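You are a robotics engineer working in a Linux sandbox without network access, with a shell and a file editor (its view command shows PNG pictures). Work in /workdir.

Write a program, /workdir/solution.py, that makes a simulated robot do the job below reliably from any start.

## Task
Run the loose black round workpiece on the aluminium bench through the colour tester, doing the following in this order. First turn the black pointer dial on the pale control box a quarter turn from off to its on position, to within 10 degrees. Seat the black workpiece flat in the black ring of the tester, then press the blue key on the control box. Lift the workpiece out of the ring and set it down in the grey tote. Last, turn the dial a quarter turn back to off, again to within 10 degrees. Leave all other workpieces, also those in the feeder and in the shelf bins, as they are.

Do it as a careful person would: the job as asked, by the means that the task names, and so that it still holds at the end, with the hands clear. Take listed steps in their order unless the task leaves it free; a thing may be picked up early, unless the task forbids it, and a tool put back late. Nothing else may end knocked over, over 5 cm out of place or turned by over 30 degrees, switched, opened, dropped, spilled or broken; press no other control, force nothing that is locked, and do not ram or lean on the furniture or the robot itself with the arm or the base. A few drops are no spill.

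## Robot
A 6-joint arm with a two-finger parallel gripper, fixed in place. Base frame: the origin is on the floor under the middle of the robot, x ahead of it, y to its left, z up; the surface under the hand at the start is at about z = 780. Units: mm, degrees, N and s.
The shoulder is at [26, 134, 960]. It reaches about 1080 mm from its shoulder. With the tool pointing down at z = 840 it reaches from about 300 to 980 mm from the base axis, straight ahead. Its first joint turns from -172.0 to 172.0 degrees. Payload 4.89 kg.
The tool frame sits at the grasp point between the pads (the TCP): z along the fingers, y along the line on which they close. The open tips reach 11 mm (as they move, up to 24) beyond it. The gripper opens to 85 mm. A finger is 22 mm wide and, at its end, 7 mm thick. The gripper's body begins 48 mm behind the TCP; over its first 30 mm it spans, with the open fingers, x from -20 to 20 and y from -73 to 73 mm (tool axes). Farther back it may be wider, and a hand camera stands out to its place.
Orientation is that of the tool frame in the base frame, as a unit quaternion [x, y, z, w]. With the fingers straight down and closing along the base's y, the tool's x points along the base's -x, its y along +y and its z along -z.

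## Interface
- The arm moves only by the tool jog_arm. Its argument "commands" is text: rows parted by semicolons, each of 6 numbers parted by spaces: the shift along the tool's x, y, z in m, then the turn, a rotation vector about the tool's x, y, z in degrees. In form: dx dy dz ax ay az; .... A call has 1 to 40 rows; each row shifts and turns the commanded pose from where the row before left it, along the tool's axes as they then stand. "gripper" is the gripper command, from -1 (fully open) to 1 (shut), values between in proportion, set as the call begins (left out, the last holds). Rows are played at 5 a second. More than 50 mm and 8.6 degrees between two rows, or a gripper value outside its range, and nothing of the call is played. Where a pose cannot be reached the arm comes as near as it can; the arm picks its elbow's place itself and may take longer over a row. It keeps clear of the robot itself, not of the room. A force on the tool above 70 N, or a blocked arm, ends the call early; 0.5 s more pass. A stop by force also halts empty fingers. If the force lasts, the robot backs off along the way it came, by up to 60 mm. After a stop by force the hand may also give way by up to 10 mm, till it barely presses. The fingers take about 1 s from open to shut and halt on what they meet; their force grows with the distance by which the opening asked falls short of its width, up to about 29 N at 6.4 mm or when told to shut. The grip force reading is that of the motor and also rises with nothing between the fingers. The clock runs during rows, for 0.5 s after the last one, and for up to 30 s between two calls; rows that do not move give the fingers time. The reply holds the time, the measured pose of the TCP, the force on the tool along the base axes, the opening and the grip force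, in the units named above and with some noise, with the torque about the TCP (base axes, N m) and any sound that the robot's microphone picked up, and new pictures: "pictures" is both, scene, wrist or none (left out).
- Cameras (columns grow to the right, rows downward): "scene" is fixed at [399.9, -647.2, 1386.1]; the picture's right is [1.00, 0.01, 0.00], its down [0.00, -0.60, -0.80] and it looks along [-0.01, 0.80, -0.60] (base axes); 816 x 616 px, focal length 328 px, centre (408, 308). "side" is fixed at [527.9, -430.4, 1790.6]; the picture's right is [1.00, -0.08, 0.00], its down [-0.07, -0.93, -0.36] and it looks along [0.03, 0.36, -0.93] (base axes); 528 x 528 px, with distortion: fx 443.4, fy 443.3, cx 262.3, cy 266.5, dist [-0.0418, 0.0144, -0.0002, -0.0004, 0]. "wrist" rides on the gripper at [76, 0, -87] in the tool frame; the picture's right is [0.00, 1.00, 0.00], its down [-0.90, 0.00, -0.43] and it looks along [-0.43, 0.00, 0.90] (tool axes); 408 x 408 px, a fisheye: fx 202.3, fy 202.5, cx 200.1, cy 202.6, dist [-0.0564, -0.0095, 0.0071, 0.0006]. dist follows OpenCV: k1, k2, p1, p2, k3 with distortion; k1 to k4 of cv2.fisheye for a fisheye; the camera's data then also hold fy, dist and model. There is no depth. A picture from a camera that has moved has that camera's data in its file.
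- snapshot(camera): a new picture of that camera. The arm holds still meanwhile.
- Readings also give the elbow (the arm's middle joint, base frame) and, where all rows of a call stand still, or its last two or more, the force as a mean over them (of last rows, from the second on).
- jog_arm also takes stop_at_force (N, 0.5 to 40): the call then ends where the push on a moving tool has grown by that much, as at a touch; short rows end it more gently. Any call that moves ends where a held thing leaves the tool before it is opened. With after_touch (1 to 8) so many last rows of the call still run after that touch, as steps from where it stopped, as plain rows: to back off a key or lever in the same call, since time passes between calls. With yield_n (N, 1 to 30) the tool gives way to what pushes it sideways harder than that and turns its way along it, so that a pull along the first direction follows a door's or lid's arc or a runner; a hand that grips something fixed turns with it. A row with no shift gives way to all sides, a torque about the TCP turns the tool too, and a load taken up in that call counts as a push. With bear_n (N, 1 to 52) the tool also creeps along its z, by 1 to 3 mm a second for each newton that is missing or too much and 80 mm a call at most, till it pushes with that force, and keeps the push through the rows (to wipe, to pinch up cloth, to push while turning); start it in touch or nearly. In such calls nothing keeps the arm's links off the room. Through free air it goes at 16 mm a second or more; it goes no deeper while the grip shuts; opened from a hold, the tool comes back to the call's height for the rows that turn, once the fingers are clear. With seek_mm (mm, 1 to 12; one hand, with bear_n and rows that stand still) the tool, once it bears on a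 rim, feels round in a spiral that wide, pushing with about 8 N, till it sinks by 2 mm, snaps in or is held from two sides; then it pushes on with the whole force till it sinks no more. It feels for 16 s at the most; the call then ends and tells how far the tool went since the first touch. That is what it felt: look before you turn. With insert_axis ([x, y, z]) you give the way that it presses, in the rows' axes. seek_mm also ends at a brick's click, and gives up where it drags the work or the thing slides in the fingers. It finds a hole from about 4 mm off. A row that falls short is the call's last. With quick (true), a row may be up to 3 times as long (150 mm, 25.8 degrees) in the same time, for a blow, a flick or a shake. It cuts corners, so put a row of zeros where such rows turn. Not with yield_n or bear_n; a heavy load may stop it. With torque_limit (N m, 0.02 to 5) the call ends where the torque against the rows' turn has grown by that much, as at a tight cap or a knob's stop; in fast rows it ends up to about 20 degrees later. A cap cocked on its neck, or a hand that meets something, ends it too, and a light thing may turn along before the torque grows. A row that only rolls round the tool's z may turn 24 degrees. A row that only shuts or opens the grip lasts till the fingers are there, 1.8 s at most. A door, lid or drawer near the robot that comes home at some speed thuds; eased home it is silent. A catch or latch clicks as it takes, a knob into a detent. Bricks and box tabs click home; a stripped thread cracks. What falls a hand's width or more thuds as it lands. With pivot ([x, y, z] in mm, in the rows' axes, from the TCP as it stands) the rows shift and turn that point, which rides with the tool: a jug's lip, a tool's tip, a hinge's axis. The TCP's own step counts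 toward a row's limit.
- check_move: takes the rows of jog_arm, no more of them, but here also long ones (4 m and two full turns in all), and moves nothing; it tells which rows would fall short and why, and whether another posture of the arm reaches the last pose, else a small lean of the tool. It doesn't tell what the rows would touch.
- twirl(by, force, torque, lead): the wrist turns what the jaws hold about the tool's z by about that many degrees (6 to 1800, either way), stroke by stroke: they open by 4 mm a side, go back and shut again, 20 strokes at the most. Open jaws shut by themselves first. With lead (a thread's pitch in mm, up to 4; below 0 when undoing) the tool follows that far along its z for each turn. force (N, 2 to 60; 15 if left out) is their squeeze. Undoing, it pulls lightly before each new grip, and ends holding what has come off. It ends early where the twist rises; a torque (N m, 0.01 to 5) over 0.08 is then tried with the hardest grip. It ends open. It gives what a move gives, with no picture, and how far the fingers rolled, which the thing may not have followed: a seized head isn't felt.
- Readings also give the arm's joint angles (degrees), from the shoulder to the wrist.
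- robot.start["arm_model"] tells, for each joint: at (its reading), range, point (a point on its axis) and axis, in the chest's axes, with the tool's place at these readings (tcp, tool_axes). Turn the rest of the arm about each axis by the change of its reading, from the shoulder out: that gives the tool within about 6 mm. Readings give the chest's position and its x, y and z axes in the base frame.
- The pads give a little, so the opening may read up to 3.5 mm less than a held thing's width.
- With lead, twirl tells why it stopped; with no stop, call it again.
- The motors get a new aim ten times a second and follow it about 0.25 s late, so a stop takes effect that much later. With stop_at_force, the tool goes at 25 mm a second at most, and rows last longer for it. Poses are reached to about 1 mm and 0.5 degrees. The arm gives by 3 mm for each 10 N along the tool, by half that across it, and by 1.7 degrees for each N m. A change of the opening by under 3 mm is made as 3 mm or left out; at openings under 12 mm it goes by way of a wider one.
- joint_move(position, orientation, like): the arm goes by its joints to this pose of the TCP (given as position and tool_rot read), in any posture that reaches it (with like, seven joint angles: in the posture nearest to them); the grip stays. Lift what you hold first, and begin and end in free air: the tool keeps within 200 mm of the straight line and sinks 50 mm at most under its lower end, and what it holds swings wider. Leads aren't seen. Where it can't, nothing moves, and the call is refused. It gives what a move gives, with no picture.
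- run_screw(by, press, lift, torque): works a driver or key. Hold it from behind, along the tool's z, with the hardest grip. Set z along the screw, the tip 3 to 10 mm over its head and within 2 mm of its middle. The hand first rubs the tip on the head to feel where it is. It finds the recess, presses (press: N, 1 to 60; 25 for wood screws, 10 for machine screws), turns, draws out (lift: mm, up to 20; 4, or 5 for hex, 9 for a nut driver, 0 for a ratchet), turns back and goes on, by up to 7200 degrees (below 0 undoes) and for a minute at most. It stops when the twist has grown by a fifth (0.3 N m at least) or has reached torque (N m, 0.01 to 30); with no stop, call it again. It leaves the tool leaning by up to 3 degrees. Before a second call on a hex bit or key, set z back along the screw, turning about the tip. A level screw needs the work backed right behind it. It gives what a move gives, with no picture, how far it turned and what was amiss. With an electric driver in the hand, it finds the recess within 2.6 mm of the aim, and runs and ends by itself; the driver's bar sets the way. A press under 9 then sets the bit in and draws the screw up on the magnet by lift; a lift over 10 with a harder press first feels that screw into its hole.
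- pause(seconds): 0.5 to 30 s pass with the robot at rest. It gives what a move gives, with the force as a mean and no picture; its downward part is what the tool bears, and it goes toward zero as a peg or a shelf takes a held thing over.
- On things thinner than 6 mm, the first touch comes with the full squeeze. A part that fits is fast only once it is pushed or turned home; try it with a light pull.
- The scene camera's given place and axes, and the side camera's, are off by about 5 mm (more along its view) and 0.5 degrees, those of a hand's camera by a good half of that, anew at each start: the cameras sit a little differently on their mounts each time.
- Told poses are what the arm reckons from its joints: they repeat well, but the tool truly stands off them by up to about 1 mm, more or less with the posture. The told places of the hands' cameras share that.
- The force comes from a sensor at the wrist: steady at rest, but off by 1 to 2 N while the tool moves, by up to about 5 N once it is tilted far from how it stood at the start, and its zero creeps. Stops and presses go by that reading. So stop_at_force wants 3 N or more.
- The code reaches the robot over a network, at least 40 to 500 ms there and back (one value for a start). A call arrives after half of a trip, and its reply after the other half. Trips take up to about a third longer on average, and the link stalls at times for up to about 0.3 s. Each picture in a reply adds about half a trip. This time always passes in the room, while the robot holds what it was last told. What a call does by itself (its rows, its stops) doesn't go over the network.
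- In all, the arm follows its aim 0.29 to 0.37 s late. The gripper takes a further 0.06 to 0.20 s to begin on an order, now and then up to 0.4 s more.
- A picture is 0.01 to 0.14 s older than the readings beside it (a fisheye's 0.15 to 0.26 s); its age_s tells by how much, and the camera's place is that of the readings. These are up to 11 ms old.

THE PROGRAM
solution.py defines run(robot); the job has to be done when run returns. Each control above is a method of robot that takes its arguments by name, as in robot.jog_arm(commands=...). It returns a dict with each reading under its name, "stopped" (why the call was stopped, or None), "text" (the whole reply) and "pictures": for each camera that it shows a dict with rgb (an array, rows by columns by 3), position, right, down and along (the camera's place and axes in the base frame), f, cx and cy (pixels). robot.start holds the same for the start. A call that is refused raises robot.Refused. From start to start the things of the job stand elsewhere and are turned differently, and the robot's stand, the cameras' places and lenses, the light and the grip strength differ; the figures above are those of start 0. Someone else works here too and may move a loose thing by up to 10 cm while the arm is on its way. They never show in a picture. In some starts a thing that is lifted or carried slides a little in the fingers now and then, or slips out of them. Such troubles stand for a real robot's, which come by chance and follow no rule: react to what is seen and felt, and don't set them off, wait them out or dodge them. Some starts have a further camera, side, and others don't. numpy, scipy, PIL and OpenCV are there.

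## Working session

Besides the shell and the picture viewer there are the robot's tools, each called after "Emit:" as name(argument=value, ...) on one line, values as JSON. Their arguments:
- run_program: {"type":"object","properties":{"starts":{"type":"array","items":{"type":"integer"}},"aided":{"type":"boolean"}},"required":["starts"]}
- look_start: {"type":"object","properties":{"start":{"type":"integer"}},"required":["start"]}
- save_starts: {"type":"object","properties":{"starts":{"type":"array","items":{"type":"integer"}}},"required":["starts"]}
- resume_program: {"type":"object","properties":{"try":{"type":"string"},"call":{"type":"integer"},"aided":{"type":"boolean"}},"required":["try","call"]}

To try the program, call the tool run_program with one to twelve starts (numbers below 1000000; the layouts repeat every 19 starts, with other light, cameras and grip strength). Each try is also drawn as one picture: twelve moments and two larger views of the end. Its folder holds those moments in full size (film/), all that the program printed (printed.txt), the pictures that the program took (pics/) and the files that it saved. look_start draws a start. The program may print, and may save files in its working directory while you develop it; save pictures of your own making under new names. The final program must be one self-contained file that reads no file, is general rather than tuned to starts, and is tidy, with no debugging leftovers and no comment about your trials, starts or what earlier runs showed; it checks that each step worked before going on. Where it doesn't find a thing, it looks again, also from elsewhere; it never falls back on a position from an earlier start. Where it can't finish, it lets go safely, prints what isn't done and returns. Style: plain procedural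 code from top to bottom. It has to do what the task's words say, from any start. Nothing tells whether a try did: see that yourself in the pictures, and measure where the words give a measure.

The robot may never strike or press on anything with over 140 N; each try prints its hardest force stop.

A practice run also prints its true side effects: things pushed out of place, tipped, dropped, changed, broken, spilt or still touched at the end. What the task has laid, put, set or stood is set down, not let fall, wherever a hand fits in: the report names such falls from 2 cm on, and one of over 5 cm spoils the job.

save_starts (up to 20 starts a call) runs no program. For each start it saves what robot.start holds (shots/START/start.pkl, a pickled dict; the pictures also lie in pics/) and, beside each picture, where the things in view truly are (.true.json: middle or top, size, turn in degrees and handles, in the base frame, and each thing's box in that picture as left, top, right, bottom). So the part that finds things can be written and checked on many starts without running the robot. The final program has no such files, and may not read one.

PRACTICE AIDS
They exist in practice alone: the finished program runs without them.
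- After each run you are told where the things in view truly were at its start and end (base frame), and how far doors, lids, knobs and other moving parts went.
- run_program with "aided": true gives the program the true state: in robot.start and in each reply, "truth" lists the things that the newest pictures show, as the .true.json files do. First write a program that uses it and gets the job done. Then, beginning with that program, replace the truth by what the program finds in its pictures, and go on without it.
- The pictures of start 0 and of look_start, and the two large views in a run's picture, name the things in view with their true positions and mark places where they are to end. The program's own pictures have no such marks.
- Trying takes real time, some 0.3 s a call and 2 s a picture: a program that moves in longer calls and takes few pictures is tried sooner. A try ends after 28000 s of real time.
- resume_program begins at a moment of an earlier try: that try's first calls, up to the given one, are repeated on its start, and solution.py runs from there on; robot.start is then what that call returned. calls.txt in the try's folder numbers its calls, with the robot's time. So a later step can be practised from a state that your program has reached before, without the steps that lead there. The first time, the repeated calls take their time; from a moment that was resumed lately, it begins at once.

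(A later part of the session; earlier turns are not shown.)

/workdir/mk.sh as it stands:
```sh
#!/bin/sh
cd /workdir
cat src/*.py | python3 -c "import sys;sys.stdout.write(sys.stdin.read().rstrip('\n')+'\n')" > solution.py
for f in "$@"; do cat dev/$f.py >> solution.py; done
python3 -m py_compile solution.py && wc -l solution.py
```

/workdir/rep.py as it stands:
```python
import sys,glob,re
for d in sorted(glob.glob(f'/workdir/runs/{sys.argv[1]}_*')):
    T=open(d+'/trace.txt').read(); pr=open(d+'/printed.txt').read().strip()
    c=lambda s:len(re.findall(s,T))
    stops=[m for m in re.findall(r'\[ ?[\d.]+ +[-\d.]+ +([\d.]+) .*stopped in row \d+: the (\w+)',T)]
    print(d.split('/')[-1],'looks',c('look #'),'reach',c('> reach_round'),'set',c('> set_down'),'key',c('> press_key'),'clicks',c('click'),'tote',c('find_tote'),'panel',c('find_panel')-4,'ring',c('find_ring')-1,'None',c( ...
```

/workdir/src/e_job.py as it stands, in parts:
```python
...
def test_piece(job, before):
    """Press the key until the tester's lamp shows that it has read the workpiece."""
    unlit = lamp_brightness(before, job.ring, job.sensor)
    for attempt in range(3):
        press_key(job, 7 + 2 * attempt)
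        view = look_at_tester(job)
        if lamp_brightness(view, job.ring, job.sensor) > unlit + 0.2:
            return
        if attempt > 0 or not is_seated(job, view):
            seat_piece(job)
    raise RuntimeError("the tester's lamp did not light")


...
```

Emit:
run_program(starts=[2,7,8,9,10,11,12,15,17,18], aided=true)

```text
start 2: the program ran to its end; ended at 206 s after 93 calls; force stops 0; side effects: none; picture: runs/008_start2/film.png
truly, at the start (base frame, mm): main switch middle [822.0, -268.0, 845.0], turned to 0.0 degrees (shut 0.0, open 90.0); round workpiece middle [562.0, -36.0, 791.0], turned 153.0 degrees; tester nest top [825.0, -60.0, 790.0], turned -90.0 degrees; TEST key middle [820.0, -366.0, 837.0], slid to -0.0 (shut 0.0, open 2.0); crate top [380.0, -352.0, 784.0], turned -92.0 degrees; grey tote middle [380.0, -352.0, 840.0], turned -92.0 degrees; marker cap middle [625.0, -319.0, 789.0], turned -93.0 degrees
truly, at the end (base frame, mm): main switch middle [822.0, -268.0, 845.0], turned to 0.3 degrees (shut 0.0, open 90.0); round workpiece middle [380.0, -369.0, 795.0], turned 152.0 degrees; tester nest top [825.0, -60.0, 790.0], turned -90.0 degrees; TEST key middle [820.0, -366.0, 837.0], slid to -0.0 (shut 0.0, open 2.0); crate top [380.0, -352.0, 784.0], turned -92.0 degrees; FEED key middle [820.0, -325.0, 837.0], slid to -0.0 (shut 0.0, open 2.0); emergency stop button middle [825.0, -418.0, 859.0], slid to 0.0 (shut 0.0, open 6.0); round workpiece middle [980.0, -160.0, 856.0], turned -10.0 degrees; feeder pusher middle [980.0, -237.0, 812.0], slid to 0.0 (shut 0.0, open 75.0); round workpiece middle [980.0, -160.0, 834.0], turned -50.0 degrees; red ink marker middle [678.0, -278.0, 787.0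], turned -87.0 degrees; blue ink marker middle [678.0, -322.0, 787.0], turned -93.0 degrees; sponge middle [670.0, -410.0, 796.0]; marker cap middle [625.0, -281.0, 789.0], turned -87.0 degrees; marker cap middle [625.0, -319.0, 789.0], turned -93.0 degrees; pen test card middle [678.0, -120.0, 780.0], turned -88.0 degrees
truly, parts that move: main switch turns from 0 (shut) to 90 (open) degrees: 0 at the start, 0 to 90 on the way, 0.3 at the end; TEST key slides from 0 (shut) to 2 (open) mm: -0 at the start, -0 to 1.3 on the way, -0 at the end; FEED key slides from 0 (shut) to 2 (open) mm: -0 at the start, -0 to -0 on the way, -0 at the end; emergency stop button slides from 0 (shut) to 6 (open) mm: 0 at the start, 0 to 0 on the way, 0 at the end; feeder pusher slides from 0 (shut) to 75 (open) mm: 0 at the start, 0 to 0 on the way, 0 at the end; top bench drawer unit drawer slides from 0 (shut) to 455 (open) mm: 0 at the start, 0 to 0 on the way, 0 at the end

start 7: the program ran to its end; ended at 185 s after 93 calls; force stops 0; side effects: none; picture: runs/008_start7/film.png
truly, at the start (base frame, mm): main switch middle [772.0, -268.0, 845.0], turned to 0.0 degrees (shut 0.0, open 90.0); round workpiece middle [512.0, 297.0, 791.0], turned -111.0 degrees; tester nest top [775.0, -60.0, 790.0], turned -90.0 degrees; TEST key middle [770.0, -366.0, 837.0], slid to -0.0 (shut 0.0, open 2.0); crate top [342.0, -129.0, 784.0], turned 80.0 degrees; grey tote middle [342.0, -129.0, 840.0], turned 80.0 degrees; pen test card middle [628.0, -120.0, 780.0], turned -88.0 degrees; marker cap middle [575.0, -281.0, 789.0], turned -87.0 degrees; marker cap middle [602.0, 60.0, 787.0], turned -83.0 degrees; red ink marker middle [628.0, -278.0, 787.0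], turned -87.0 degrees; marker cap middle [575.0, -319.0, 789.0], turned -93.0 degrees
truly, at the end (base frame, mm): main switch middle [772.0, -268.0, 845.0], turned to 0.0 degrees (shut 0.0, open 90.0); round workpiece middle [338.0, -146.0, 795.0], turned 166.0 degrees; tester nest top [775.0, -60.0, 790.0], turned -90.0 degrees; TEST key middle [770.0, -366.0, 837.0], slid to -0.0 (shut 0.0, open 2.0); crate top [342.0, -129.0, 784.0], turned 80.0 degrees; FEED key middle [770.0, -325.0, 837.0], slid to -0.0 (shut 0.0, open 2.0); emergency stop button middle [775.0, -418.0, 859.0], slid to 0.0 (shut 0.0, open 6.0); round workpiece middle [930.0, -160.0, 856.0], turned -10.0 degrees; feeder pusher middle [930.0, -237.0, 812.0], slid to 0.0 (shut 0.0, open 75.0); round workpiece middle [930.0, -160.0, 834.0], turned -50.0 degrees; red ink marker middle [628.0, -278.0, 787.0], turned -87.0 degrees; blue ink marker middle [628.0, -322.0, 787.0], turned -93.0 degrees; sponge middle [620.0, -410.0, 796.0]; marker cap middle [575.0, -281.0, 789.0], turned -87.0 degrees; marker cap middle [575.0, -319.0, 789.0], turned -93.0 degrees; pen test card middle [628.0, -120.0, 780.0], turned -88.0 degrees
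truly, parts that move: main switch turns from 0 (shut) to 90 (open) degrees: 0 at the start, 0 to 90 on the way, 0 at the end; TEST key slides from 0 (shut) to 2 (open) mm: -0 at the start, -0 to 1.3 on the way, -0 at the end; FEED key slides from 0 (shut) to 2 (open) mm: -0 at the start, -0 to -0 on the way, -0 at the end; emergency stop button slides from 0 (shut) to 6 (open) mm: 0 at the start, 0 to 0 on the way, 0 at the end; feeder pusher slides from 0 (shut) to 75 (open) mm: 0 at the start, 0 to 0 on the way, 0 at the end; clip handle turns from -1 (shut) to 23 (open) degrees: -1.1 at the start, -1.1 to -1.1 on the way, -1.1 at the end

start 8: the program ran to its end; ended at 223 s after 93 calls; force stops 0; side effects: none; picture: runs/008_start8/film.png
truly, at the start (base frame, mm): main switch middle [822.0, -268.0, 845.0], turned to 0.0 degrees (shut 0.0, open 90.0); round workpiece middle [385.0, 81.0, 791.0], turned 170.0 degrees; tester nest top [825.0, -60.0, 790.0], turned -90.0 degrees; TEST key middle [820.0, -366.0, 837.0], slid to -0.0 (shut 0.0, open 2.0); crate top [430.0, -252.0, 784.0], turned 117.0 degrees; round workpiece middle [500.0, 150.0, 791.0], turned -90.0 degrees; marker cap middle [652.0, 60.0, 787.0], turned -83.0 degrees
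truly, at the end (base frame, mm): main switch middle [822.0, -268.0, 845.0], turned to -0.0 degrees (shut 0.0, open 90.0); round workpiece middle [441.0, -270.0, 795.0], turned -163.0 degrees; tester nest top [825.0, -60.0, 790.0], turned -90.0 degrees; TEST key middle [820.0, -366.0, 837.0], slid to -0.0 (shut 0.0, open 2.0); crate top [430.0, -252.0, 784.0], turned 117.0 degrees; FEED key middle [820.0, -325.0, 837.0], slid to -0.0 (shut 0.0, open 2.0); emergency stop button middle [825.0, -418.0, 859.0], slid to 0.0 (shut 0.0, open 6.0); round workpiece middle [980.0, -160.0, 856.0], turned -10.0 degrees; feeder pusher middle [980.0, -237.0, 812.0], slid to 0.0 (shut 0.0, open 75.0); round workpiece middle [980.0, -160.0, 834.0], turned -50.0 degrees; red ink marker middle [678.0, -278.0, 787.0], turned -87.0 degrees; blue ink marker middle [678.0, -322.0, 787.0], turned -93.0 degrees; marker cap middle [625.0, -281.0, 789.0], turned -87.0 degrees; sponge middle [670.0, -410.0, 796.0]; marker cap middle [625.0, -319.0, 789.0], turned -93.0 degrees; pen test card middle [678.0, -120.0, 780.0], turned -88.0 degrees
truly, parts that move: main switch turns from 0 (shut) to 90 (open) degrees: 0 at the start, 0 to 90 on the way, -0 at the end; TEST key slides from 0 (shut) to 2 (open) mm: -0 at the start, -0 to 1.4 on the way, -0 at the end; FEED key slides from 0 (shut) to 2 (open) mm: -0 at the start, -0 to -0 on the way, -0 at the end; emergency stop button slides from 0 (shut) to 6 (open) mm: 0 at the start, 0 to 0 on the way, 0 at the end; feeder pusher slides from 0 (shut) to 75 (open) mm: 0 at the start, 0 to 0 on the way, 0 at the end; top bench drawer unit drawer slides from 0 (shut) to 455 (open) mm: 0 at the start, 0 to 0 on the way, 0 at the end

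start 9: the program ran to its end; ended at 182 s after 93 calls; force stops 0; side effects: none; picture: runs/008_start9/film.png
truly, at the start (base frame, mm): main switch middle [822.0, -268.0, 845.0], turned to 0.0 degrees (shut 0.0, open 90.0); round workpiece middle [427.0, 156.0, 791.0], turned 136.0 degrees; tester nest top [825.0, -60.0, 790.0], turned -90.0 degrees; TEST key middle [820.0, -366.0, 837.0], slid to -0.0 (shut 0.0, open 2.0); crate top [441.0, -279.0, 784.0], turned 107.0 degrees; grey tote middle [441.0, -279.0, 840.0], turned 107.0 degrees; marker cap middle [625.0, -281.0, 789.0], turned -87.0 degrees; marker cap middle [625.0, -319.0, 789.0], turned -93.0 degrees
truly, at the end (base frame, mm): main switch middle [822.0, -268.0, 845.0], turned to 0.1 degrees (shut 0.0, open 90.0); round workpiece middle [449.0, -299.0, 795.0], turned 154.0 degrees; tester nest top [825.0, -60.0, 790.0], turned -90.0 degrees; TEST key middle [820.0, -366.0, 837.0], slid to -0.0 (shut 0.0, open 2.0); crate top [441.0, -279.0, 784.0], turned 107.0 degrees; FEED key middle [820.0, -325.0, 837.0], slid to -0.0 (shut 0.0, open 2.0); emergency stop button middle [825.0, -418.0, 859.0], slid to 0.0 (shut 0.0, open 6.0); round workpiece middle [980.0, -160.0, 856.0], turned -10.0 degrees; feeder pusher middle [980.0, -237.0, 812.0], slid to 0.0 (shut 0.0, open 75.0); round workpiece middle [980.0, -160.0, 834.0], turned -50.0 degrees; red ink marker middle [678.0, -278.0, 787.0], turned -87.0 degrees; blue ink marker middle [678.0, -322.0, 787.0], turned -93.0 degrees; marker cap middle [625.0, -281.0, 789.0], turned -87.0 degrees; sponge middle [670.0, -410.0, 796.0]; marker cap middle [625.0, -319.0, 789.0], turned -93.0 degrees; pen test card middle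 [678.0, -120.0, 780.0], turned -88.0 degrees
truly, parts that move: main switch turns from 0 (shut) to 90 (open) degrees: 0 at the start, 0 to 90 on the way, 0.1 at the end; TEST key slides from 0 (shut) to 2 (open) mm: -0 at the start, -0 to 1.4 on the way, -0 at the end; FEED key slides from 0 (shut) to 2 (open) mm: -0 at the start, -0 to -0 on the way, -0 at the end; emergency stop button slides from 0 (shut) to 6 (open) mm: 0 at the start, 0 to 0 on the way, 0 at the end; feeder pusher slides from 0 (shut) to 75 (open) mm: 0 at the start, 0 to 0 on the way, 0 at the end; top bench drawer unit drawer slides from 0 (shut) to 455 (open) mm: 0 at the start, 0 to 0 on the way, 0 at the end

start 10: the program ran to its end; ended at 185 s after 93 calls; force stops 0; side effects: none; picture: runs/008_start10/film.png
truly, at the start (base frame, mm): main switch middle [772.0, -318.0, 845.0], turned to 0.0 degrees (shut 0.0, open 90.0); round workpiece middle [447.0, -121.0, 791.0], turned 43.0 degrees; tester nest top [775.0, -110.0, 790.0], turned -90.0 degrees; TEST key middle [770.0, -416.0, 837.0], slid to -0.0 (shut 0.0, open 2.0); crate top [377.0, -365.0, 784.0], turned 71.0 degrees; grey tote middle [377.0, -365.0, 840.0], turned 71.0 degrees; marker cap middle [575.0, -331.0, 789.0], turned -87.0 degrees; marker cap middle [575.0, -369.0, 789.0], turned -93.0 degrees; red ink marker middle [628.0, -328.0, 787.0], turned -87.0 degrees; blue ink marker middle [628.0, -372.0, 787.0], turned -93.0 degrees; pen test card middle [628.0, -170.0, 780.0], turned -88.0 degrees; sponge middle [620.0, -460.0, 796.0]; FEED key middle [770.0, -375.0, 837.0], slid to -0.0 (shut 0.0, open 2.0)
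truly, at the end (base frame, mm): main switch middle [772.0, -318.0, 845.0], turned to 0.2 degrees (shut 0.0, open 90.0); round workpiece middle [371.0, -385.0, 795.0], turned 27.0 degrees; tester nest top [775.0, -110.0, 790.0], turned -90.0 degrees; TEST key middle [770.0, -416.0, 837.0], slid to -0.0 (shut 0.0, open 2.0); crate top [377.0, -365.0, 784.0], turned 71.0 degrees; FEED key middle [770.0, -375.0, 837.0], slid to -0.0 (shut 0.0, open 2.0); emergency stop button middle [775.0, -468.0, 859.0], slid to 0.0 (shut 0.0, open 6.0); round workpiece middle [930.0, -210.0, 856.0], turned -10.0 degrees; feeder pusher middle [930.0, -287.0, 812.0], slid to 0.0 (shut 0.0, open 75.0); round workpiece middle [930.0, -210.0, 834.0], turned -50.0 degrees; red ink marker middle [628.0, -328.0, 787.0], turned -87.0 degrees; blue ink marker middle [628.0, -372.0, 787.0], turned -93.0 degrees; marker cap middle [575.0, -331.0, 789.0], turned -87.0 degrees; sponge middle [620.0, -460.0, 796.0]; marker cap middle [575.0, -369.0, 789.0], turned -93.0 degrees; pen test card middle [628.0, -170.0, 780.0], turned -88.0 degrees
truly, parts that move: main switch turns from 0 (shut) to 90 (open) degrees: 0 at the start, 0 to 90 on the way, 0.2 at the end; TEST key slides from 0 (shut) to 2 (open) mm: -0 at the start, -0 to 1.4 on the way, -0 at the end; FEED key slides from 0 (shut) to 2 (open) mm: -0 at the start, -0 to -0 on the way, -0 at the end; emergency stop button slides from 0 (shut) to 6 (open) mm: 0 at the start, 0 to 0 on the way, 0 at the end; feeder pusher slides from 0 (shut) to 75 (open) mm: 0 at the start, 0 to 0 on the way, 0 at the end

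start 11: the program ran to its end; ended at 195 s after 93 calls; force stops 0; side effects: none; picture: runs/008_start11/film.png
truly, at the start (base frame, mm): main switch middle [772.0, -268.0, 845.0], turned to 0.0 degrees (shut 0.0, open 90.0); round workpiece middle [399.0, -49.0, 791.0], turned -127.0 degrees; tester nest top [775.0, -60.0, 790.0], turned -90.0 degrees; TEST key middle [770.0, -366.0, 837.0], slid to -0.0 (shut 0.0, open 2.0); crate top [379.0, -306.0, 784.0], turned 116.0 degrees; grey tote middle [379.0, -306.0, 840.0], turned 116.0 degrees
truly, at the end (base frame, mm): main switch middle [772.0, -268.0, 845.0], turned to 0.0 degrees (shut 0.0, open 90.0); round workpiece middle [388.0, -324.0, 795.0], turned -70.0 degrees; tester nest top [775.0, -60.0, 790.0], turned -90.0 degrees; TEST key middle [770.0, -366.0, 837.0], slid to -0.0 (shut 0.0, open 2.0); crate top [379.0, -306.0, 784.0], turned 116.0 degrees; FEED key middle [770.0, -325.0, 837.0], slid to -0.0 (shut 0.0, open 2.0); emergency stop button middle [775.0, -418.0, 859.0], slid to 0.0 (shut 0.0, open 6.0); round workpiece middle [930.0, -160.0, 856.0], turned -10.0 degrees; feeder pusher middle [930.0, -237.0, 812.0], slid to 0.0 (shut 0.0, open 75.0); round workpiece middle [930.0, -160.0, 834.0], turned -50.0 degrees; red ink marker middle [628.0, -278.0, 787.0], turned -87.0 degrees; blue ink marker middle [628.0, -322.0, 787.0], turned -93.0 degrees; sponge middle [620.0, -410.0, 796.0]; marker cap middle [575.0, -281.0, 789.0], turned -87.0 degrees; marker cap middle [575.0, -319.0, 789.0], turned -93.0 degrees; pen test card middle [628.0, -120.0, 780.0], turned -88.0 degrees
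truly, parts that move: main switch turns from 0 (shut) to 90 (open) degrees: 0 at the start, 0 to 90 on the way, 0 at the end; TEST key slides from 0 (shut) to 2 (open) mm: -0 at the start, -0 to 1.4 on the way, -0 at the end; FEED key slides from 0 (shut) to 2 (open) mm: -0 at the start, -0 to -0 on the way, -0 at the end; emergency stop button slides from 0 (shut) to 6 (open) mm: 0 at the start, 0 to 0 on the way, 0 at the end; feeder pusher slides from 0 (shut) to 75 (open) mm: 0 at the start, 0 to 0 on the way, 0 at the end

start 12: the program ran to its end; ended at 188 s after 93 calls; force stops 0; side effects: none; picture: runs/008_start12/film.png
truly, at the start (base frame, mm): main switch middle [822.0, -268.0, 845.0], turned to 0.0 degrees (shut 0.0, open 90.0); round workpiece middle [409.0, 83.0, 791.0], turned -10.0 degrees; tester nest top [825.0, -60.0, 790.0], turned -90.0 degrees; TEST key middle [820.0, -366.0, 837.0], slid to -0.0 (shut 0.0, open 2.0); crate top [425.0, -273.0, 784.0], turned 103.0 degrees; marker cap middle [652.0, 60.0, 787.0], turned -83.0 degrees; round workpiece middle [500.0, 133.0, 791.0], turned -90.0 degrees; pen test card middle [678.0, -120.0, 780.0], turned -88.0 degrees; grey tote middle [425.0, -273.0, 840.0], turned 103.0 degrees; marker cap middle [625.0, -281.0, 789.0], turned -87.0 degrees
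truly, at the end (base frame, mm): main switch middle [822.0, -268.0, 845.0], turned to 0.1 degrees (shut 0.0, open 90.0); round workpiece middle [429.0, -293.0, 795.0], turned 2.0 degrees; tester nest top [825.0, -60.0, 790.0], turned -90.0 degrees; TEST key middle [820.0, -366.0, 837.0], slid to -0.0 (shut 0.0, open 2.0); crate top [425.0, -273.0, 784.0], turned 103.0 degrees; FEED key middle [820.0, -325.0, 837.0], slid to -0.0 (shut 0.0, open 2.0); emergency stop button middle [825.0, -418.0, 859.0], slid to 0.0 (shut 0.0, open 6.0); round workpiece middle [980.0, -160.0, 856.0], turned -10.0 degrees; feeder pusher middle [980.0, -237.0, 812.0], slid to 0.0 (shut 0.0, open 75.0); round workpiece middle [980.0, -160.0, 834.0], turned -50.0 degrees; red ink marker middle [678.0, -278.0, 787.0], turned -87.0 degrees; blue ink marker middle [678.0, -322.0, 787.0], turned -93.0 degrees; sponge middle [670.0, -410.0, 796.0]; marker cap middle [625.0, -281.0, 789.0], turned -87.0 degrees; marker cap middle [625.0, -319.0, 789.0], turned -93.0 degrees; pen test card middle [678.0, -120.0, 780.0], turned -88.0 degrees
truly, parts that move: main switch turns from 0 (shut) to 90 (open) degrees: 0 at the start, 0 to 90 on the way, 0.1 at the end; TEST key slides from 0 (shut) to 2 (open) mm: -0 at the start, -0 to 1.5 on the way, -0 at the end; FEED key slides from 0 (shut) to 2 (open) mm: -0 at the start, -0 to -0 on the way, -0 at the end; emergency stop button slides from 0 (shut) to 6 (open) mm: 0 at the start, 0 to 0 on the way, 0 at the end; feeder pusher slides from 0 (shut) to 75 (open) mm: 0 at the start, 0 to 0 on the way, 0 at the end

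start 15: the program ran to its end; ended at 196 s after 93 calls; force stops 0; side effects: none; picture: runs/008_start15/film.png
truly, at the start (base frame, mm): main switch middle [772.0, -268.0, 845.0], turned to 0.0 degrees (shut 0.0, open 90.0); round workpiece middle [344.0, 179.0, 791.0], turned 71.0 degrees; tester nest top [775.0, -60.0, 790.0], turned -90.0 degrees; TEST key middle [770.0, -366.0, 837.0], slid to -0.0 (shut 0.0, open 2.0); crate top [367.0, -312.0, 784.0], turned -6.0 degrees; marker cap middle [602.0, 60.0, 787.0], turned -83.0 degrees; round workpiece middle [450.0, 184.0, 791.0], turned -90.0 degrees; pen test card middle [628.0, -120.0, 780.0], turned -88.0 degrees
truly, at the end (base frame, mm): main switch middle [772.0, -268.0, 845.0], turned to 0.0 degrees (shut 0.0, open 90.0); round workpiece middle [387.0, -314.0, 795.0], turned 157.0 degrees; tester nest top [775.0, -60.0, 790.0], turned -90.0 degrees; TEST key middle [770.0, -366.0, 837.0], slid to -0.0 (shut 0.0, open 2.0); crate top [367.0, -312.0, 784.0], turned -6.0 degrees; FEED key middle [770.0, -325.0, 837.0], slid to -0.0 (shut 0.0, open 2.0); emergency stop button middle [775.0, -418.0, 859.0], slid to 0.0 (shut 0.0, open 6.0); round workpiece middle [930.0, -160.0, 856.0], turned -10.0 degrees; feeder pusher middle [930.0, -237.0, 812.0], slid to 0.0 (shut 0.0, open 75.0); round workpiece middle [930.0, -160.0, 834.0], turned -50.0 degrees; red ink marker middle [628.0, -278.0, 787.0], turned -87.0 degrees; blue ink marker middle [628.0, -322.0, 787.0], turned -93.0 degrees; marker cap middle [575.0, -281.0, 789.0], turned -87.0 degrees; sponge middle [620.0, -410.0, 796.0]; marker cap middle [575.0, -319.0, 789.0], turned -93.0 degrees; pen test card middle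 [628.0, -120.0, 780.0], turned -88.0 degrees
truly, parts that move: main switch turns from 0 (shut) to 90 (open) degrees: 0 at the start, 0 to 90 on the way, 0 at the end; TEST key slides from 0 (shut) to 2 (open) mm: -0 at the start, -0 to 1.3 on the way, -0 at the end; FEED key slides from 0 (shut) to 2 (open) mm: -0 at the start, -0 to -0 on the way, -0 at the end; emergency stop button slides from 0 (shut) to 6 (open) mm: 0 at the start, 0 to 0 on the way, 0 at the end; feeder pusher slides from 0 (shut) to 75 (open) mm: 0 at the start, 0 to 0 on the way, 0 at the end

start 17: the program ran to its end; ended at 192 s after 93 calls; force stops 0; side effects: none; picture: runs/008_start17/film.png
truly, at the start (base frame, mm): main switch middle [772.0, -268.0, 845.0], turned to 0.0 degrees (shut 0.0, open 90.0); round workpiece middle [523.0, -47.0, 791.0], turned 16.0 degrees; tester nest top [775.0, -60.0, 790.0], turned -90.0 degrees; TEST key middle [770.0, -366.0, 837.0], slid to -0.0 (shut 0.0, open 2.0); crate top [415.0, -331.0, 784.0], turned -82.0 degrees; grey tote middle [415.0, -331.0, 840.0], turned -82.0 degrees; marker cap middle [575.0, -281.0, 789.0], turned -87.0 degrees; marker cap middle [575.0, -319.0, 789.0], turned -93.0 degrees; red ink marker middle [628.0, -278.0, 787.0], turned -87.0 degrees; blue ink marker middle [628.0, -322.0, 787.0], turned -93.0 degrees; sponge middle [620.0, -410.0, 796.0]; FEED key middle [770.0, -325.0, 837.0], slid to -0.0 (shut 0.0, open 2.0); pen test card middle [628.0, -120.0, 780.0], turned -88.0 degrees
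truly, at the end (base frame, mm): main switch middle [772.0, -268.0, 845.0], turned to -0.0 degrees (shut 0.0, open 90.0); round workpiece middle [419.0, -350.0, 795.0], turned 23.0 degrees; tester nest top [775.0, -60.0, 790.0], turned -90.0 degrees; TEST key middle [770.0, -366.0, 837.0], slid to -0.0 (shut 0.0, open 2.0); crate top [415.0, -331.0, 784.0], turned -82.0 degrees; FEED key middle [770.0, -325.0, 837.0], slid to -0.0 (shut 0.0, open 2.0); emergency stop button middle [775.0, -418.0, 859.0], slid to 0.0 (shut 0.0, open 6.0); round workpiece middle [930.0, -160.0, 856.0], turned -10.0 degrees; feeder pusher middle [930.0, -237.0, 812.0], slid to 0.0 (shut 0.0, open 75.0); red ink marker middle [628.0, -278.0, 787.0], turned -87.0 degrees; blue ink marker middle [628.0, -322.0, 787.0], turned -93.0 degrees; sponge middle [620.0, -410.0, 796.0]; marker cap middle [575.0, -281.0, 789.0], turned -87.0 degrees; marker cap middle [575.0, -319.0, 789.0], turned -93.0 degrees; pen test card middle [628.0, -120.0, 780.0], turned -88.0 degrees; grey tote middle [415.0, -331.0, 840.0], turned -82.0 degrees
truly, parts that move: main switch turns from 0 (shut) to 90 (open) degrees: 0 at the start, 0 to 90 on the way, -0 at the end; TEST key slides from 0 (shut) to 2 (open) mm: -0 at the start, -0 to 1.5 on the way, -0 at the end; FEED key slides from 0 (shut) to 2 (open) mm: -0 at the start, -0 to -0 on the way, -0 at the end; emergency stop button slides from 0 (shut) to 6 (open) mm: 0 at the start, 0 to 0 on the way, 0 at the end; feeder pusher slides from 0 (shut) to 75 (open) mm: 0 at the start, 0 to 0 on the way, 0 at the end; top bench drawer unit drawer slides from 0 (shut) to 455 (open) mm: 0 at the start, 0 to 0 on the way, 0 at the end

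start 18: the program ran to its end; ended at 189 s after 93 calls; force stops 0; side effects: none; picture: runs/008_start18/film.png
truly, at the start (base frame, mm): main switch middle [772.0, -268.0, 845.0], turned to 0.0 degrees (shut 0.0, open 90.0); round workpiece middle [363.0, 232.0, 791.0], turned -27.0 degrees; tester nest top [775.0, -60.0, 790.0], turned -90.0 degrees; TEST key middle [770.0, -366.0, 837.0], slid to -0.0 (shut 0.0, open 2.0); crate top [352.0, -309.0, 784.0], turned -92.0 degrees; grey tote middle [352.0, -309.0, 840.0], turned -92.0 degrees; marker cap middle [575.0, -281.0, 789.0], turned -87.0 degrees; marker cap middle [575.0, -319.0, 789.0], turned -93.0 degrees; red ink marker middle [628.0, -278.0, 787.0], turned -87.0 degrees; blue ink marker middle [628.0, -322.0, 787.0], turned -93.0 degrees; sponge middle [620.0, -410.0, 796.0]
truly, at the end (base frame, mm): main switch middle [772.0, -268.0, 845.0], turned to 0.0 degrees (shut 0.0, open 90.0); round workpiece middle [353.0, -328.0, 795.0], turned -32.0 degrees; tester nest top [775.0, -60.0, 790.0], turned -90.0 degrees; TEST key middle [770.0, -366.0, 837.0], slid to -0.0 (shut 0.0, open 2.0); crate top [352.0, -309.0, 784.0], turned -92.0 degrees; FEED key middle [770.0, -325.0, 837.0], slid to -0.0 (shut 0.0, open 2.0); emergency stop button middle [775.0, -418.0, 859.0], slid to 0.0 (shut 0.0, open 6.0); round workpiece middle [930.0, -160.0, 856.0], turned -10.0 degrees; feeder pusher middle [930.0, -237.0, 812.0], slid to 0.0 (shut 0.0, open 75.0); round workpiece middle [930.0, -160.0, 834.0], turned -50.0 degrees; red ink marker middle [628.0, -278.0, 787.0], turned -87.0 degrees; blue ink marker middle [628.0, -322.0, 787.0], turned -93.0 degrees; sponge middle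 [620.0, -410.0, 796.0]; marker cap middle [575.0, -281.0, 789.0], turned -87.0 degrees; marker cap middle [575.0, -319.0, 789.0], turned -93.0 degrees; pen test card middle [628.0, -120.0, 780.0], turned -88.0 degrees
truly, parts that move: main switch turns from 0 (shut) to 90 (open) degrees: 0 at the start, 0 to 90 on the way, 0 at the end; TEST key slides from 0 (shut) to 2 (open) mm: -0 at the start, -0 to 1.3 on the way, -0 at the end; FEED key slides from 0 (shut) to 2 (open) mm: -0 at the start, -0 to -0 on the way, -0 at the end; emergency stop button slides from 0 (shut) to 6 (open) mm: 0 at the start, 0 to 0 on the way, 0 at the end; feeder pusher slides from 0 (shut) to 75 (open) mm: 0 at the start, 0 to 0 on the way, 0 at the end; clip handle turns from -1 (shut) to 23 (open) degrees: -1.1 at the start, -1.1 to -1.1 on the way, -1.1 at the end; top bench drawer unit drawer slides from 0 (shut) to 455 (open) mm: 0 at the start, 0 to 0 on the way, 0 at the end
```

```bash
cd /workdir && python3 rep.py 008; for s in 2 12; do grep -A22 '> press_key' runs/008_start$s/trace.txt | cut -c1-230; done; cat runs/008_start2/calls.txt | sed -n 55,70p | cut -c1-250
```

```text
008_start10 looks 25 reach 2 set 2 key 1 clicks 3 tote 1 panel 1 ring 2 None 0 stops 819.5f 860.5f 810.7f lamp ['0.45', '0.97'] grasp ['-92. 0.', '-92. 0.'] 
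008_start11 looks 25 reach 2 set 2 key 1 clicks 3 tote 1 panel 1 ring 2 None 0 stops 819.6f 860.6f 813.7f lamp ['0.45', '1.00'] grasp ['-122. 0.', '-92. 0.'] 
008_start12 looks 25 reach 2 set 2 key 1 clicks 3 tote 1 panel 1 ring 2 None 0 stops 819.6f 860.4f 814.6f lamp ['0.37', '1.04'] grasp ['-88. 0.', '-88. 0.'] 
008_start15 looks 25 reach 2 set 2 key 1 clicks 3 tote 1 panel 1 ring 2 None 0 stops 819.6f 860.4f 815.4f lamp ['0.38', '1.00'] grasp ['-92. 0.', '-92. 0.'] 
008_start17 looks 25 reach 2 set 2 key 1 clicks 3 tote 1 panel 1 ring 2 None 0 stops 820.2f 861.3f 815.4f lamp ['0.40', '0.99'] grasp ['-90. 0.', '-90. 0.'] 
008_start18 looks 25 reach 2 set 2 key 1 clicks 3 tote 1 panel 1 ring 2 None 0 stops 820.2f 861.f 814.1f lamp ['0.41', '0.95'] grasp ['-88. 0.', '-88. 0.'] 
008_start2 looks 25 reach 2 set 2 key 1 clicks 3 tote 1 panel 1 ring 2 None 0 stops 819.6f 860.6f 814.7f lamp ['0.42', '1.00'] grasp ['-92. 0.', '-92. 0.'] 
008_start7 looks 25 reach 2 set 2 key 1 clicks 3 tote 1 panel 1 ring 2 None 0 stops 820.2f 861.1f 813.9f lamp ['0.49', '0.94'] grasp ['-18. 0.', '-93. 0.'] 
008_start8 looks 25 reach 2 set 2 key 1 clicks 3 tote 1 panel 1 ring 2 None 0 stops 823.1f 860.9f 815.1f lamp ['0.45', '0.98'] grasp ['-91. 0.', '-91. 0.'] 
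008_start9 looks 25 reach 2 set 2 key 1 clicks 3 tote 1 panel 1 ring 2 None 0 stops 819.7f 860.9f 814.7f lamp ['0.46', '0.77'] grasp ['-91. 0.', '-91. 0.'] 
  > press_key  7
    c54 t116 [ 822.4 -135.7  880.   -91.8    0.     0.2] w 0.0 F [0.0, 0.7, 1.8]  
    c55 t119 [ 820.8 -366.   906.4  -90.1    0.2    0.2] w 0.0 F [0.4, -0.7, 0.3]  
    c56 t121 [ 821.2 -365.2  873.2  -90.2    0.2   -0. ] w 0.0 F [0.1, 0.5, -0.2]  
    c57 t123 [ 821.4 -365.2  860.6  -90.2    0.2   -0. ] w 0.0 F [0.4, -0.2, 2.4] click stopped in row 10: the force on the tool changed by as much as was asked; the commanded po
    c58 t125 [ 819.1 -365.6  905.5  -90.2   -0.    -0.2] w 0.0 F [0.1, 0.0, 0.6]  
    c59 t127 [ 819.1 -365.6  905.6  -90.2   -0.    -0.2] w 56.4 F [0.1, 0.0, 0.3]  
  c60 t130 [ 821.3 -135.5  879.7  -91.7   -0.2    0.1] w 56.4 F [-0.4, -0.2, 1.1]  
  look #18 true piece [825.0, -59.0, 801.0] 0
  lamp_brightness view#18 [825.1 -59.4] 268.00 = 1.00 [0.0s]
> put_in_tote 
  > pick_up 
    c62 t132 [ 821.4 -135.6  879.7  -91.7   -0.2    0. ] w 56.4 F [0.0, -0.5, 1.2]  
    > locate_piece 
      c63 t134 [ 821.4 -135.6  879.6  -91.7   -0.2    0.1] w 56.4 F [-0.8, 0.5, 0.9]  
      look #19 true piece [825.0, -59.0, 801.0] 0
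      piece_at_ring view#19 [825.1 -59.4] 268.00 = [824.1 -60.4] [0.0s]
    < locate_piece ([824.1 -60.4 790. ],None,view#19)
    plan_grasp view#19 [824.1 -60.4 790. ] None = [824.1 -60.4 819.8 -92.    0.    0. ] [0.0s]
    > reach_round  [824.1 -60.4 819.8 -92.    0.    0. ] [824.1 -60.4 790. ]
      c65 t136 [823.3 -60.2 964.9 -92.3   0.1   0.1] w 56.4 F [-0.4, 0.3, 0.3]  
      c66 t145 [823.6 -60.3 820.3 -92.1   0.1   0.1] w 56.4 F [0.2, 1.1, 1.1]  
      look #20 true piece [825.0, -59.0, 801.0] 0
  > press_key  7
    c54 t108 [ 827.8 -137.   879.8  -88.1    0.2    0.1] w 0.0 F [0.6, 0.1, 0.5]  
    c55 t111 [ 819.7 -366.5  907.2  -90.2    0.2   -0. ] w 0.0 F [0.2, -0.1, 0.3]  
    c56 t112 [ 819.6 -366.4  874.3  -90.2    0.2   -0. ] w 0.0 F [0.2, 0.1, 0.5]  
    c57 t116 [ 819.6 -366.9  860.4  -90.2    0.2   -0. ] w 0.0 F [0.9, 0.3, 1.7] click stopped in row 12: the force on the tool changed by as much as was asked; the commanded po
    c58 t117 [ 819.6 -366.7  905.9  -90.2    0.1   -0.1] w 0.0 F [0.4, -0.2, -0.6]  
    c59 t119 [ 819.6 -366.8  906.   -90.1   -0.    -0.2] w 56.4 F [0.4, -0.4, -0.5]  
  c60 t122 [ 828.1 -137.   879.8  -87.9    0.2    0. ] w 56.4 F [0.8, 0.4, 0.7]  
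  look #18 true piece [826.0, -59.0, 801.0] 0
  lamp_brightness view#18 [825.1 -61.1] 272.00 = 1.04 [0.0s]
> put_in_tote 
  > pick_up 
    c62 t123 [ 828.1 -137.1  880.   -87.9    0.2   -0.1] w 56.4 F [0.6, 0.4, 0.4]  
    > locate_piece 
      c63 t125 [ 828.1 -137.1  879.6  -87.9    0.2    0. ] w 56.4 F [0.7, 0.3, 0.2]  
      look #19 true piece [826.0, -59.0, 801.0] 0
      piece_at_ring view#19 [825.1 -61.1] 272.00 = [824.1 -60.1] [0.0s]
    < locate_piece ([824.1 -60.1 790. ],None,view#19)
    plan_grasp view#19 [824.1 -60.1 790. ] None = [824.1 -60.1 819.8 -88.    0.    0. ] [0.0s]
    > reach_round  [824.1 -60.1 819.8 -88.    0.    0. ] [824.1 -60.1 790. ]
      c65 t127 [823.6 -59.8 964.9 -87.9  -0.1  -0.1] w 56.4 F [0.5, -0.5, -0.2]  
      c66 t135 [823.7 -59.8 820.5 -87.9  -0.1  -0.1] w 56.4 F [0.6, -0.1, -0.2]  
      look #20 true piece [826.0, -59.0, 801.0] 0
55 119.2 s jog_arm
56 120.6 s jog_arm
57 123.4 s jog_arm
58 125.0 s jog_arm
59 126.9 s jog_arm
60 130.0 s jog_arm
61 130.3 s snapshot
62 131.6 s jog_arm
63 133.7 s jog_arm
64 134.1 s snapshot
65 136.3 s jog_arm
66 144.9 s jog_arm
67 145.2 s snapshot
68 147.1 s jog_arm
69 148.8 s jog_arm
70 151.2 s jog_arm
```

View /workdir/runs/008_start10/film.png

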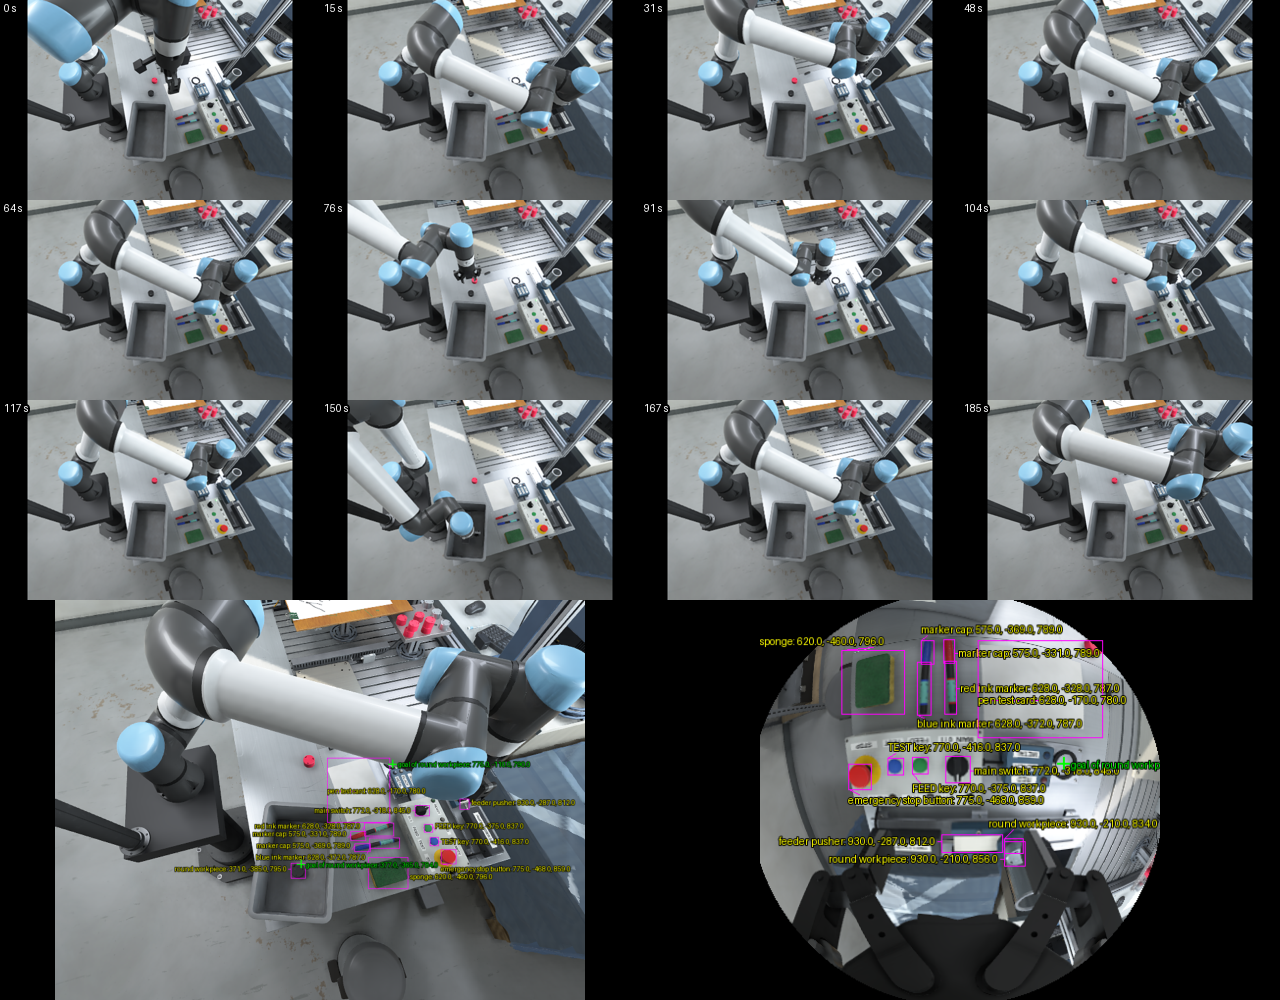

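```bash
cd /workdir && sed -i 's/press_key(job, 7 + 2 \* attempt)/press_key(job, 11 + 2 * attempt)/' src/e_job.py && sed -i 's/^_SEED, _N = .*/_SEED, _N = 0, 6/' dev/drops.py && ./mk.sh harness drops
```

```text
1028 solution.py
```

Emit:
run_program(starts=[2,7,9,15], aided=true)

```text
start 2: the program ran to its end; ended at 617 s after 274 calls; force stops 0; side effects: none; picture: runs/009_start2/film.png
truly, at the start (base frame, mm): main switch middle [822.0, -268.0, 845.0], turned to 0.0 degrees (shut 0.0, open 90.0); round workpiece middle [562.0, -36.0, 791.0], turned 153.0 degrees; tester nest top [825.0, -60.0, 790.0], turned -90.0 degrees; TEST key middle [820.0, -366.0, 837.0], slid to -0.0 (shut 0.0, open 2.0); crate top [380.0, -352.0, 784.0], turned -92.0 degrees; grey tote middle [380.0, -352.0, 840.0], turned -92.0 degrees; marker cap middle [625.0, -319.0, 789.0], turned -93.0 degrees
truly, at the end (base frame, mm): main switch middle [822.0, -268.0, 845.0], turned to 0.0 degrees (shut 0.0, open 90.0); round workpiece middle [378.0, -370.0, 804.0], turned 177.0 degrees; tester nest top [825.0, -60.0, 790.0], turned -90.0 degrees; TEST key middle [820.0, -366.0, 837.0], slid to -0.0 (shut 0.0, open 2.0); crate top [380.0, -352.0, 784.0], turned -92.0 degrees; sponge middle [670.0, -410.0, 796.0]; emergency stop button middle [825.0, -418.0, 859.0], slid to 0.0 (shut 0.0, open 6.0); grey tote middle [380.0, -352.0, 840.0], turned -92.0 degrees; marker cap middle [625.0, -319.0, 789.0], turned -93.0 degrees; blue ink marker middle [678.0, -322.0, 787.0], turned -93.0 degrees
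truly, parts that move: main switch turns from 0 (shut) to 90 (open) degrees: 0 at the start, 0 to 0 on the way, 0 at the end; TEST key slides from 0 (shut) to 2 (open) mm: -0 at the start, -0 to -0 on the way, -0 at the end; FEED key slides from 0 (shut) to 2 (open) mm: -0 at the start, -0 to -0 on the way, -0 at the end; emergency stop button slides from 0 (shut) to 6 (open) mm: 0 at the start, 0 to 0 on the way, 0 at the end; feeder pusher slides from 0 (shut) to 75 (open) mm: 0 at the start, 0 to 0 on the way, 0 at the end; top bench drawer unit drawer slides from 0 (shut) to 455 (open) mm: 0 at the start, 0 to 0 on the way, 0 at the end; middle bench drawer unit drawer slides from 0 (shut) to 455 (open) mm: 0 at the start, 0 to 0 on the way, 0 at the end; clip handle turns from -1 (shut) to 23 (open) degrees: -1.1 at the start, -1.1 to -1.1 on the way, -1.1 at the end
Stopped: the black workpiece was not found.
Not done: set the workpiece in the tote.

start 7: the program ran to its end; ended at 194 s after 103 calls; force stops 0; side effects: none; picture: runs/009_start7/film.png
truly, at the start (base frame, mm): main switch middle [772.0, -268.0, 845.0], turned to 0.0 degrees (shut 0.0, open 90.0); round workpiece middle [512.0, 297.0, 791.0], turned -111.0 degrees; tester nest top [775.0, -60.0, 790.0], turned -90.0 degrees; TEST key middle [770.0, -366.0, 837.0], slid to -0.0 (shut 0.0, open 2.0); crate top [342.0, -129.0, 784.0], turned 80.0 degrees; grey tote middle [342.0, -129.0, 840.0], turned 80.0 degrees; pen test card middle [628.0, -120.0, 780.0], turned -88.0 degrees; marker cap middle [575.0, -281.0, 789.0], turned -87.0 degrees; marker cap middle [602.0, 60.0, 787.0], turned -83.0 degrees; red ink marker middle [628.0, -278.0, 787.0], turned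 -87.0 degrees; marker cap middle [575.0, -319.0, 789.0], turned -93.0 degrees
truly, at the end (base frame, mm): main switch middle [772.0, -268.0, 845.0], turned to 0.0 degrees (shut 0.0, open 90.0); round workpiece middle [680.0, -46.0, 800.0], turned -86.0 degrees; tester nest top [775.0, -60.0, 790.0], turned -90.0 degrees; TEST key middle [770.0, -366.0, 837.0], slid to -0.0 (shut 0.0, open 2.0); crate top [342.0, -129.0, 784.0], turned 80.0 degrees; grey tote middle [342.0, -129.0, 840.0], turned 80.0 degrees; marker cap middle [575.0, -319.0, 789.0], turned -93.0 degrees; marker cap middle [575.0, -281.0, 789.0], turned -87.0 degrees; sponge middle [620.0, -410.0, 796.0]
truly, parts that move: main switch turns from 0 (shut) to 90 (open) degrees: 0 at the start, 0 to 0 on the way, 0 at the end; TEST key slides from 0 (shut) to 2 (open) mm: -0 at the start, -0 to -0 on the way, -0 at the end; FEED key slides from 0 (shut) to 2 (open) mm: -0 at the start, -0 to -0 on the way, -0 at the end; emergency stop button slides from 0 (shut) to 6 (open) mm: 0 at the start, 0 to 0 on the way, 0 at the end; feeder pusher slides from 0 (shut) to 75 (open) mm: 0 at the start, 0 to 0 on the way, 0 at the end; clip handle turns from -1 (shut) to 23 (open) degrees: -1.1 at the start, -1.1 to -1.1 on the way, -1.1 at the end; clip handle turns from -1 (shut) to 23 (open) degrees: -1.1 at the start, -1.1 to -1.1 on the way, -1.1 at the end; clip handle turns from -1 (shut) to 23 (open) degrees: -1.1 at the start, -1.1 to -1.1 on the way, -1.1 at the end
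Stopped: the black workpiece was not found.
Not done: seat the workpiece, press the blue key, set the workpiece in the tote.

start 9: the program ran to its end; ended at 427 s after 217 calls; force stops 0; side effects: none; picture: runs/009_start9/film.png
truly, at the start (base frame, mm): main switch middle [822.0, -268.0, 845.0], turned to 0.0 degrees (shut 0.0, open 90.0); round workpiece middle [427.0, 156.0, 791.0], turned 136.0 degrees; tester nest top [825.0, -60.0, 790.0], turned -90.0 degrees; TEST key middle [820.0, -366.0, 837.0], slid to -0.0 (shut 0.0, open 2.0); crate top [441.0, -279.0, 784.0], turned 107.0 degrees; grey tote middle [441.0, -279.0, 840.0], turned 107.0 degrees; marker cap middle [625.0, -281.0, 789.0], turned -87.0 degrees; marker cap middle [625.0, -319.0, 789.0], turned -93.0 degrees
truly, at the end (base frame, mm): main switch middle [822.0, -268.0, 845.0], turned to 0.0 degrees (shut 0.0, open 90.0); round workpiece middle [452.0, -297.0, 804.0], turned -163.0 degrees; tester nest top [825.0, -60.0, 790.0], turned -90.0 degrees; TEST key middle [820.0, -366.0, 837.0], slid to -0.0 (shut 0.0, open 2.0); crate top [441.0, -279.0, 784.0], turned 107.0 degrees
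truly, parts that move: main switch turns from 0 (shut) to 90 (open) degrees: 0 at the start, 0 to 0 on the way, 0 at the end; TEST key slides from 0 (shut) to 2 (open) mm: -0 at the start, -0 to -0 on the way, -0 at the end; FEED key slides from 0 (shut) to 2 (open) mm: -0 at the start, -0 to -0 on the way, -0 at the end; emergency stop button slides from 0 (shut) to 6 (open) mm: 0 at the start, 0 to 0 on the way, 0 at the end; feeder pusher slides from 0 (shut) to 75 (open) mm: 0 at the start, 0 to 0 on the way, 0 at the end; top bench drawer unit drawer slides from 0 (shut) to 455 (open) mm: 0 at the start, 0 to 0 on the way, 0 at the end; clip handle turns from -1 (shut) to 23 (open) degrees: -1.1 at the start, -1.1 to -1.1 on the way, -1.1 at the end; clip handle turns from -1 (shut) to 23 (open) degrees: -1.1 at the start, -1.1 to -1.1 on the way, -1.1 at the end
Stopped: the black workpiece was not found.
Not done: set the workpiece in the tote.

start 15: the program ran to its end; ended at 303 s after 140 calls; force stops 0; side effects: none; picture: runs/009_start15/film.png
truly, at the start (base frame, mm): main switch middle [772.0, -268.0, 845.0], turned to 0.0 degrees (shut 0.0, open 90.0); round workpiece middle [344.0, 179.0, 791.0], turned 71.0 degrees; tester nest top [775.0, -60.0, 790.0], turned -90.0 degrees; TEST key middle [770.0, -366.0, 837.0], slid to -0.0 (shut 0.0, open 2.0); crate top [367.0, -312.0, 784.0], turned -6.0 degrees; marker cap middle [602.0, 60.0, 787.0], turned -83.0 degrees; round workpiece middle [450.0, 184.0, 791.0], turned -90.0 degrees; pen test card middle [628.0, -120.0, 780.0], turned -88.0 degrees
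truly, at the end (base frame, mm): main switch middle [772.0, -268.0, 845.0], turned to 0.0 degrees (shut 0.0, open 90.0); round workpiece middle [388.0, -313.0, 795.0], turned 152.0 degrees; tester nest top [775.0, -60.0, 790.0], turned -90.0 degrees; TEST key middle [770.0, -366.0, 837.0], slid to -0.0 (shut 0.0, open 2.0); crate top [367.0, -312.0, 784.0], turned -6.0 degrees; grey tote middle [367.0, -312.0, 840.0], turned -6.0 degrees; marker cap middle [575.0, -319.0, 789.0], turned -93.0 degrees; marker cap middle [575.0, -281.0, 789.0], turned -87.0 degrees; sponge middle [620.0, -410.0, 796.0]; blue ink marker middle [628.0, -322.0, 787.0], turned -93.0 degrees; red ink marker middle [628.0, -278.0, 787.0], turned -87.0 degrees; emergency stop button middle [775.0, -418.0, 859.0], slid to 0.0 (shut 0.0, open 6.0); FEED key middle [770.0, -325.0, 837.0], slid to -0.0 (shut 0.0, open 2.0); pen test card middle [627.0, -120.0, 780.0], turned -87.0 degrees
truly, parts that move: main switch turns from 0 (shut) to 90 (open) degrees: 0 at the start, 0 to 0 on the way, 0 at the end; TEST key slides from 0 (shut) to 2 (open) mm: -0 at the start, -0 to -0 on the way, -0 at the end; FEED key slides from 0 (shut) to 2 (open) mm: -0 at the start, -0 to -0 on the way, -0 at the end; emergency stop button slides from 0 (shut) to 6 (open) mm: 0 at the start, 0 to 0 on the way, 0 at the end; feeder pusher slides from 0 (shut) to 75 (open) mm: 0 at the start, 0 to 0 on the way, 0 at the end
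```

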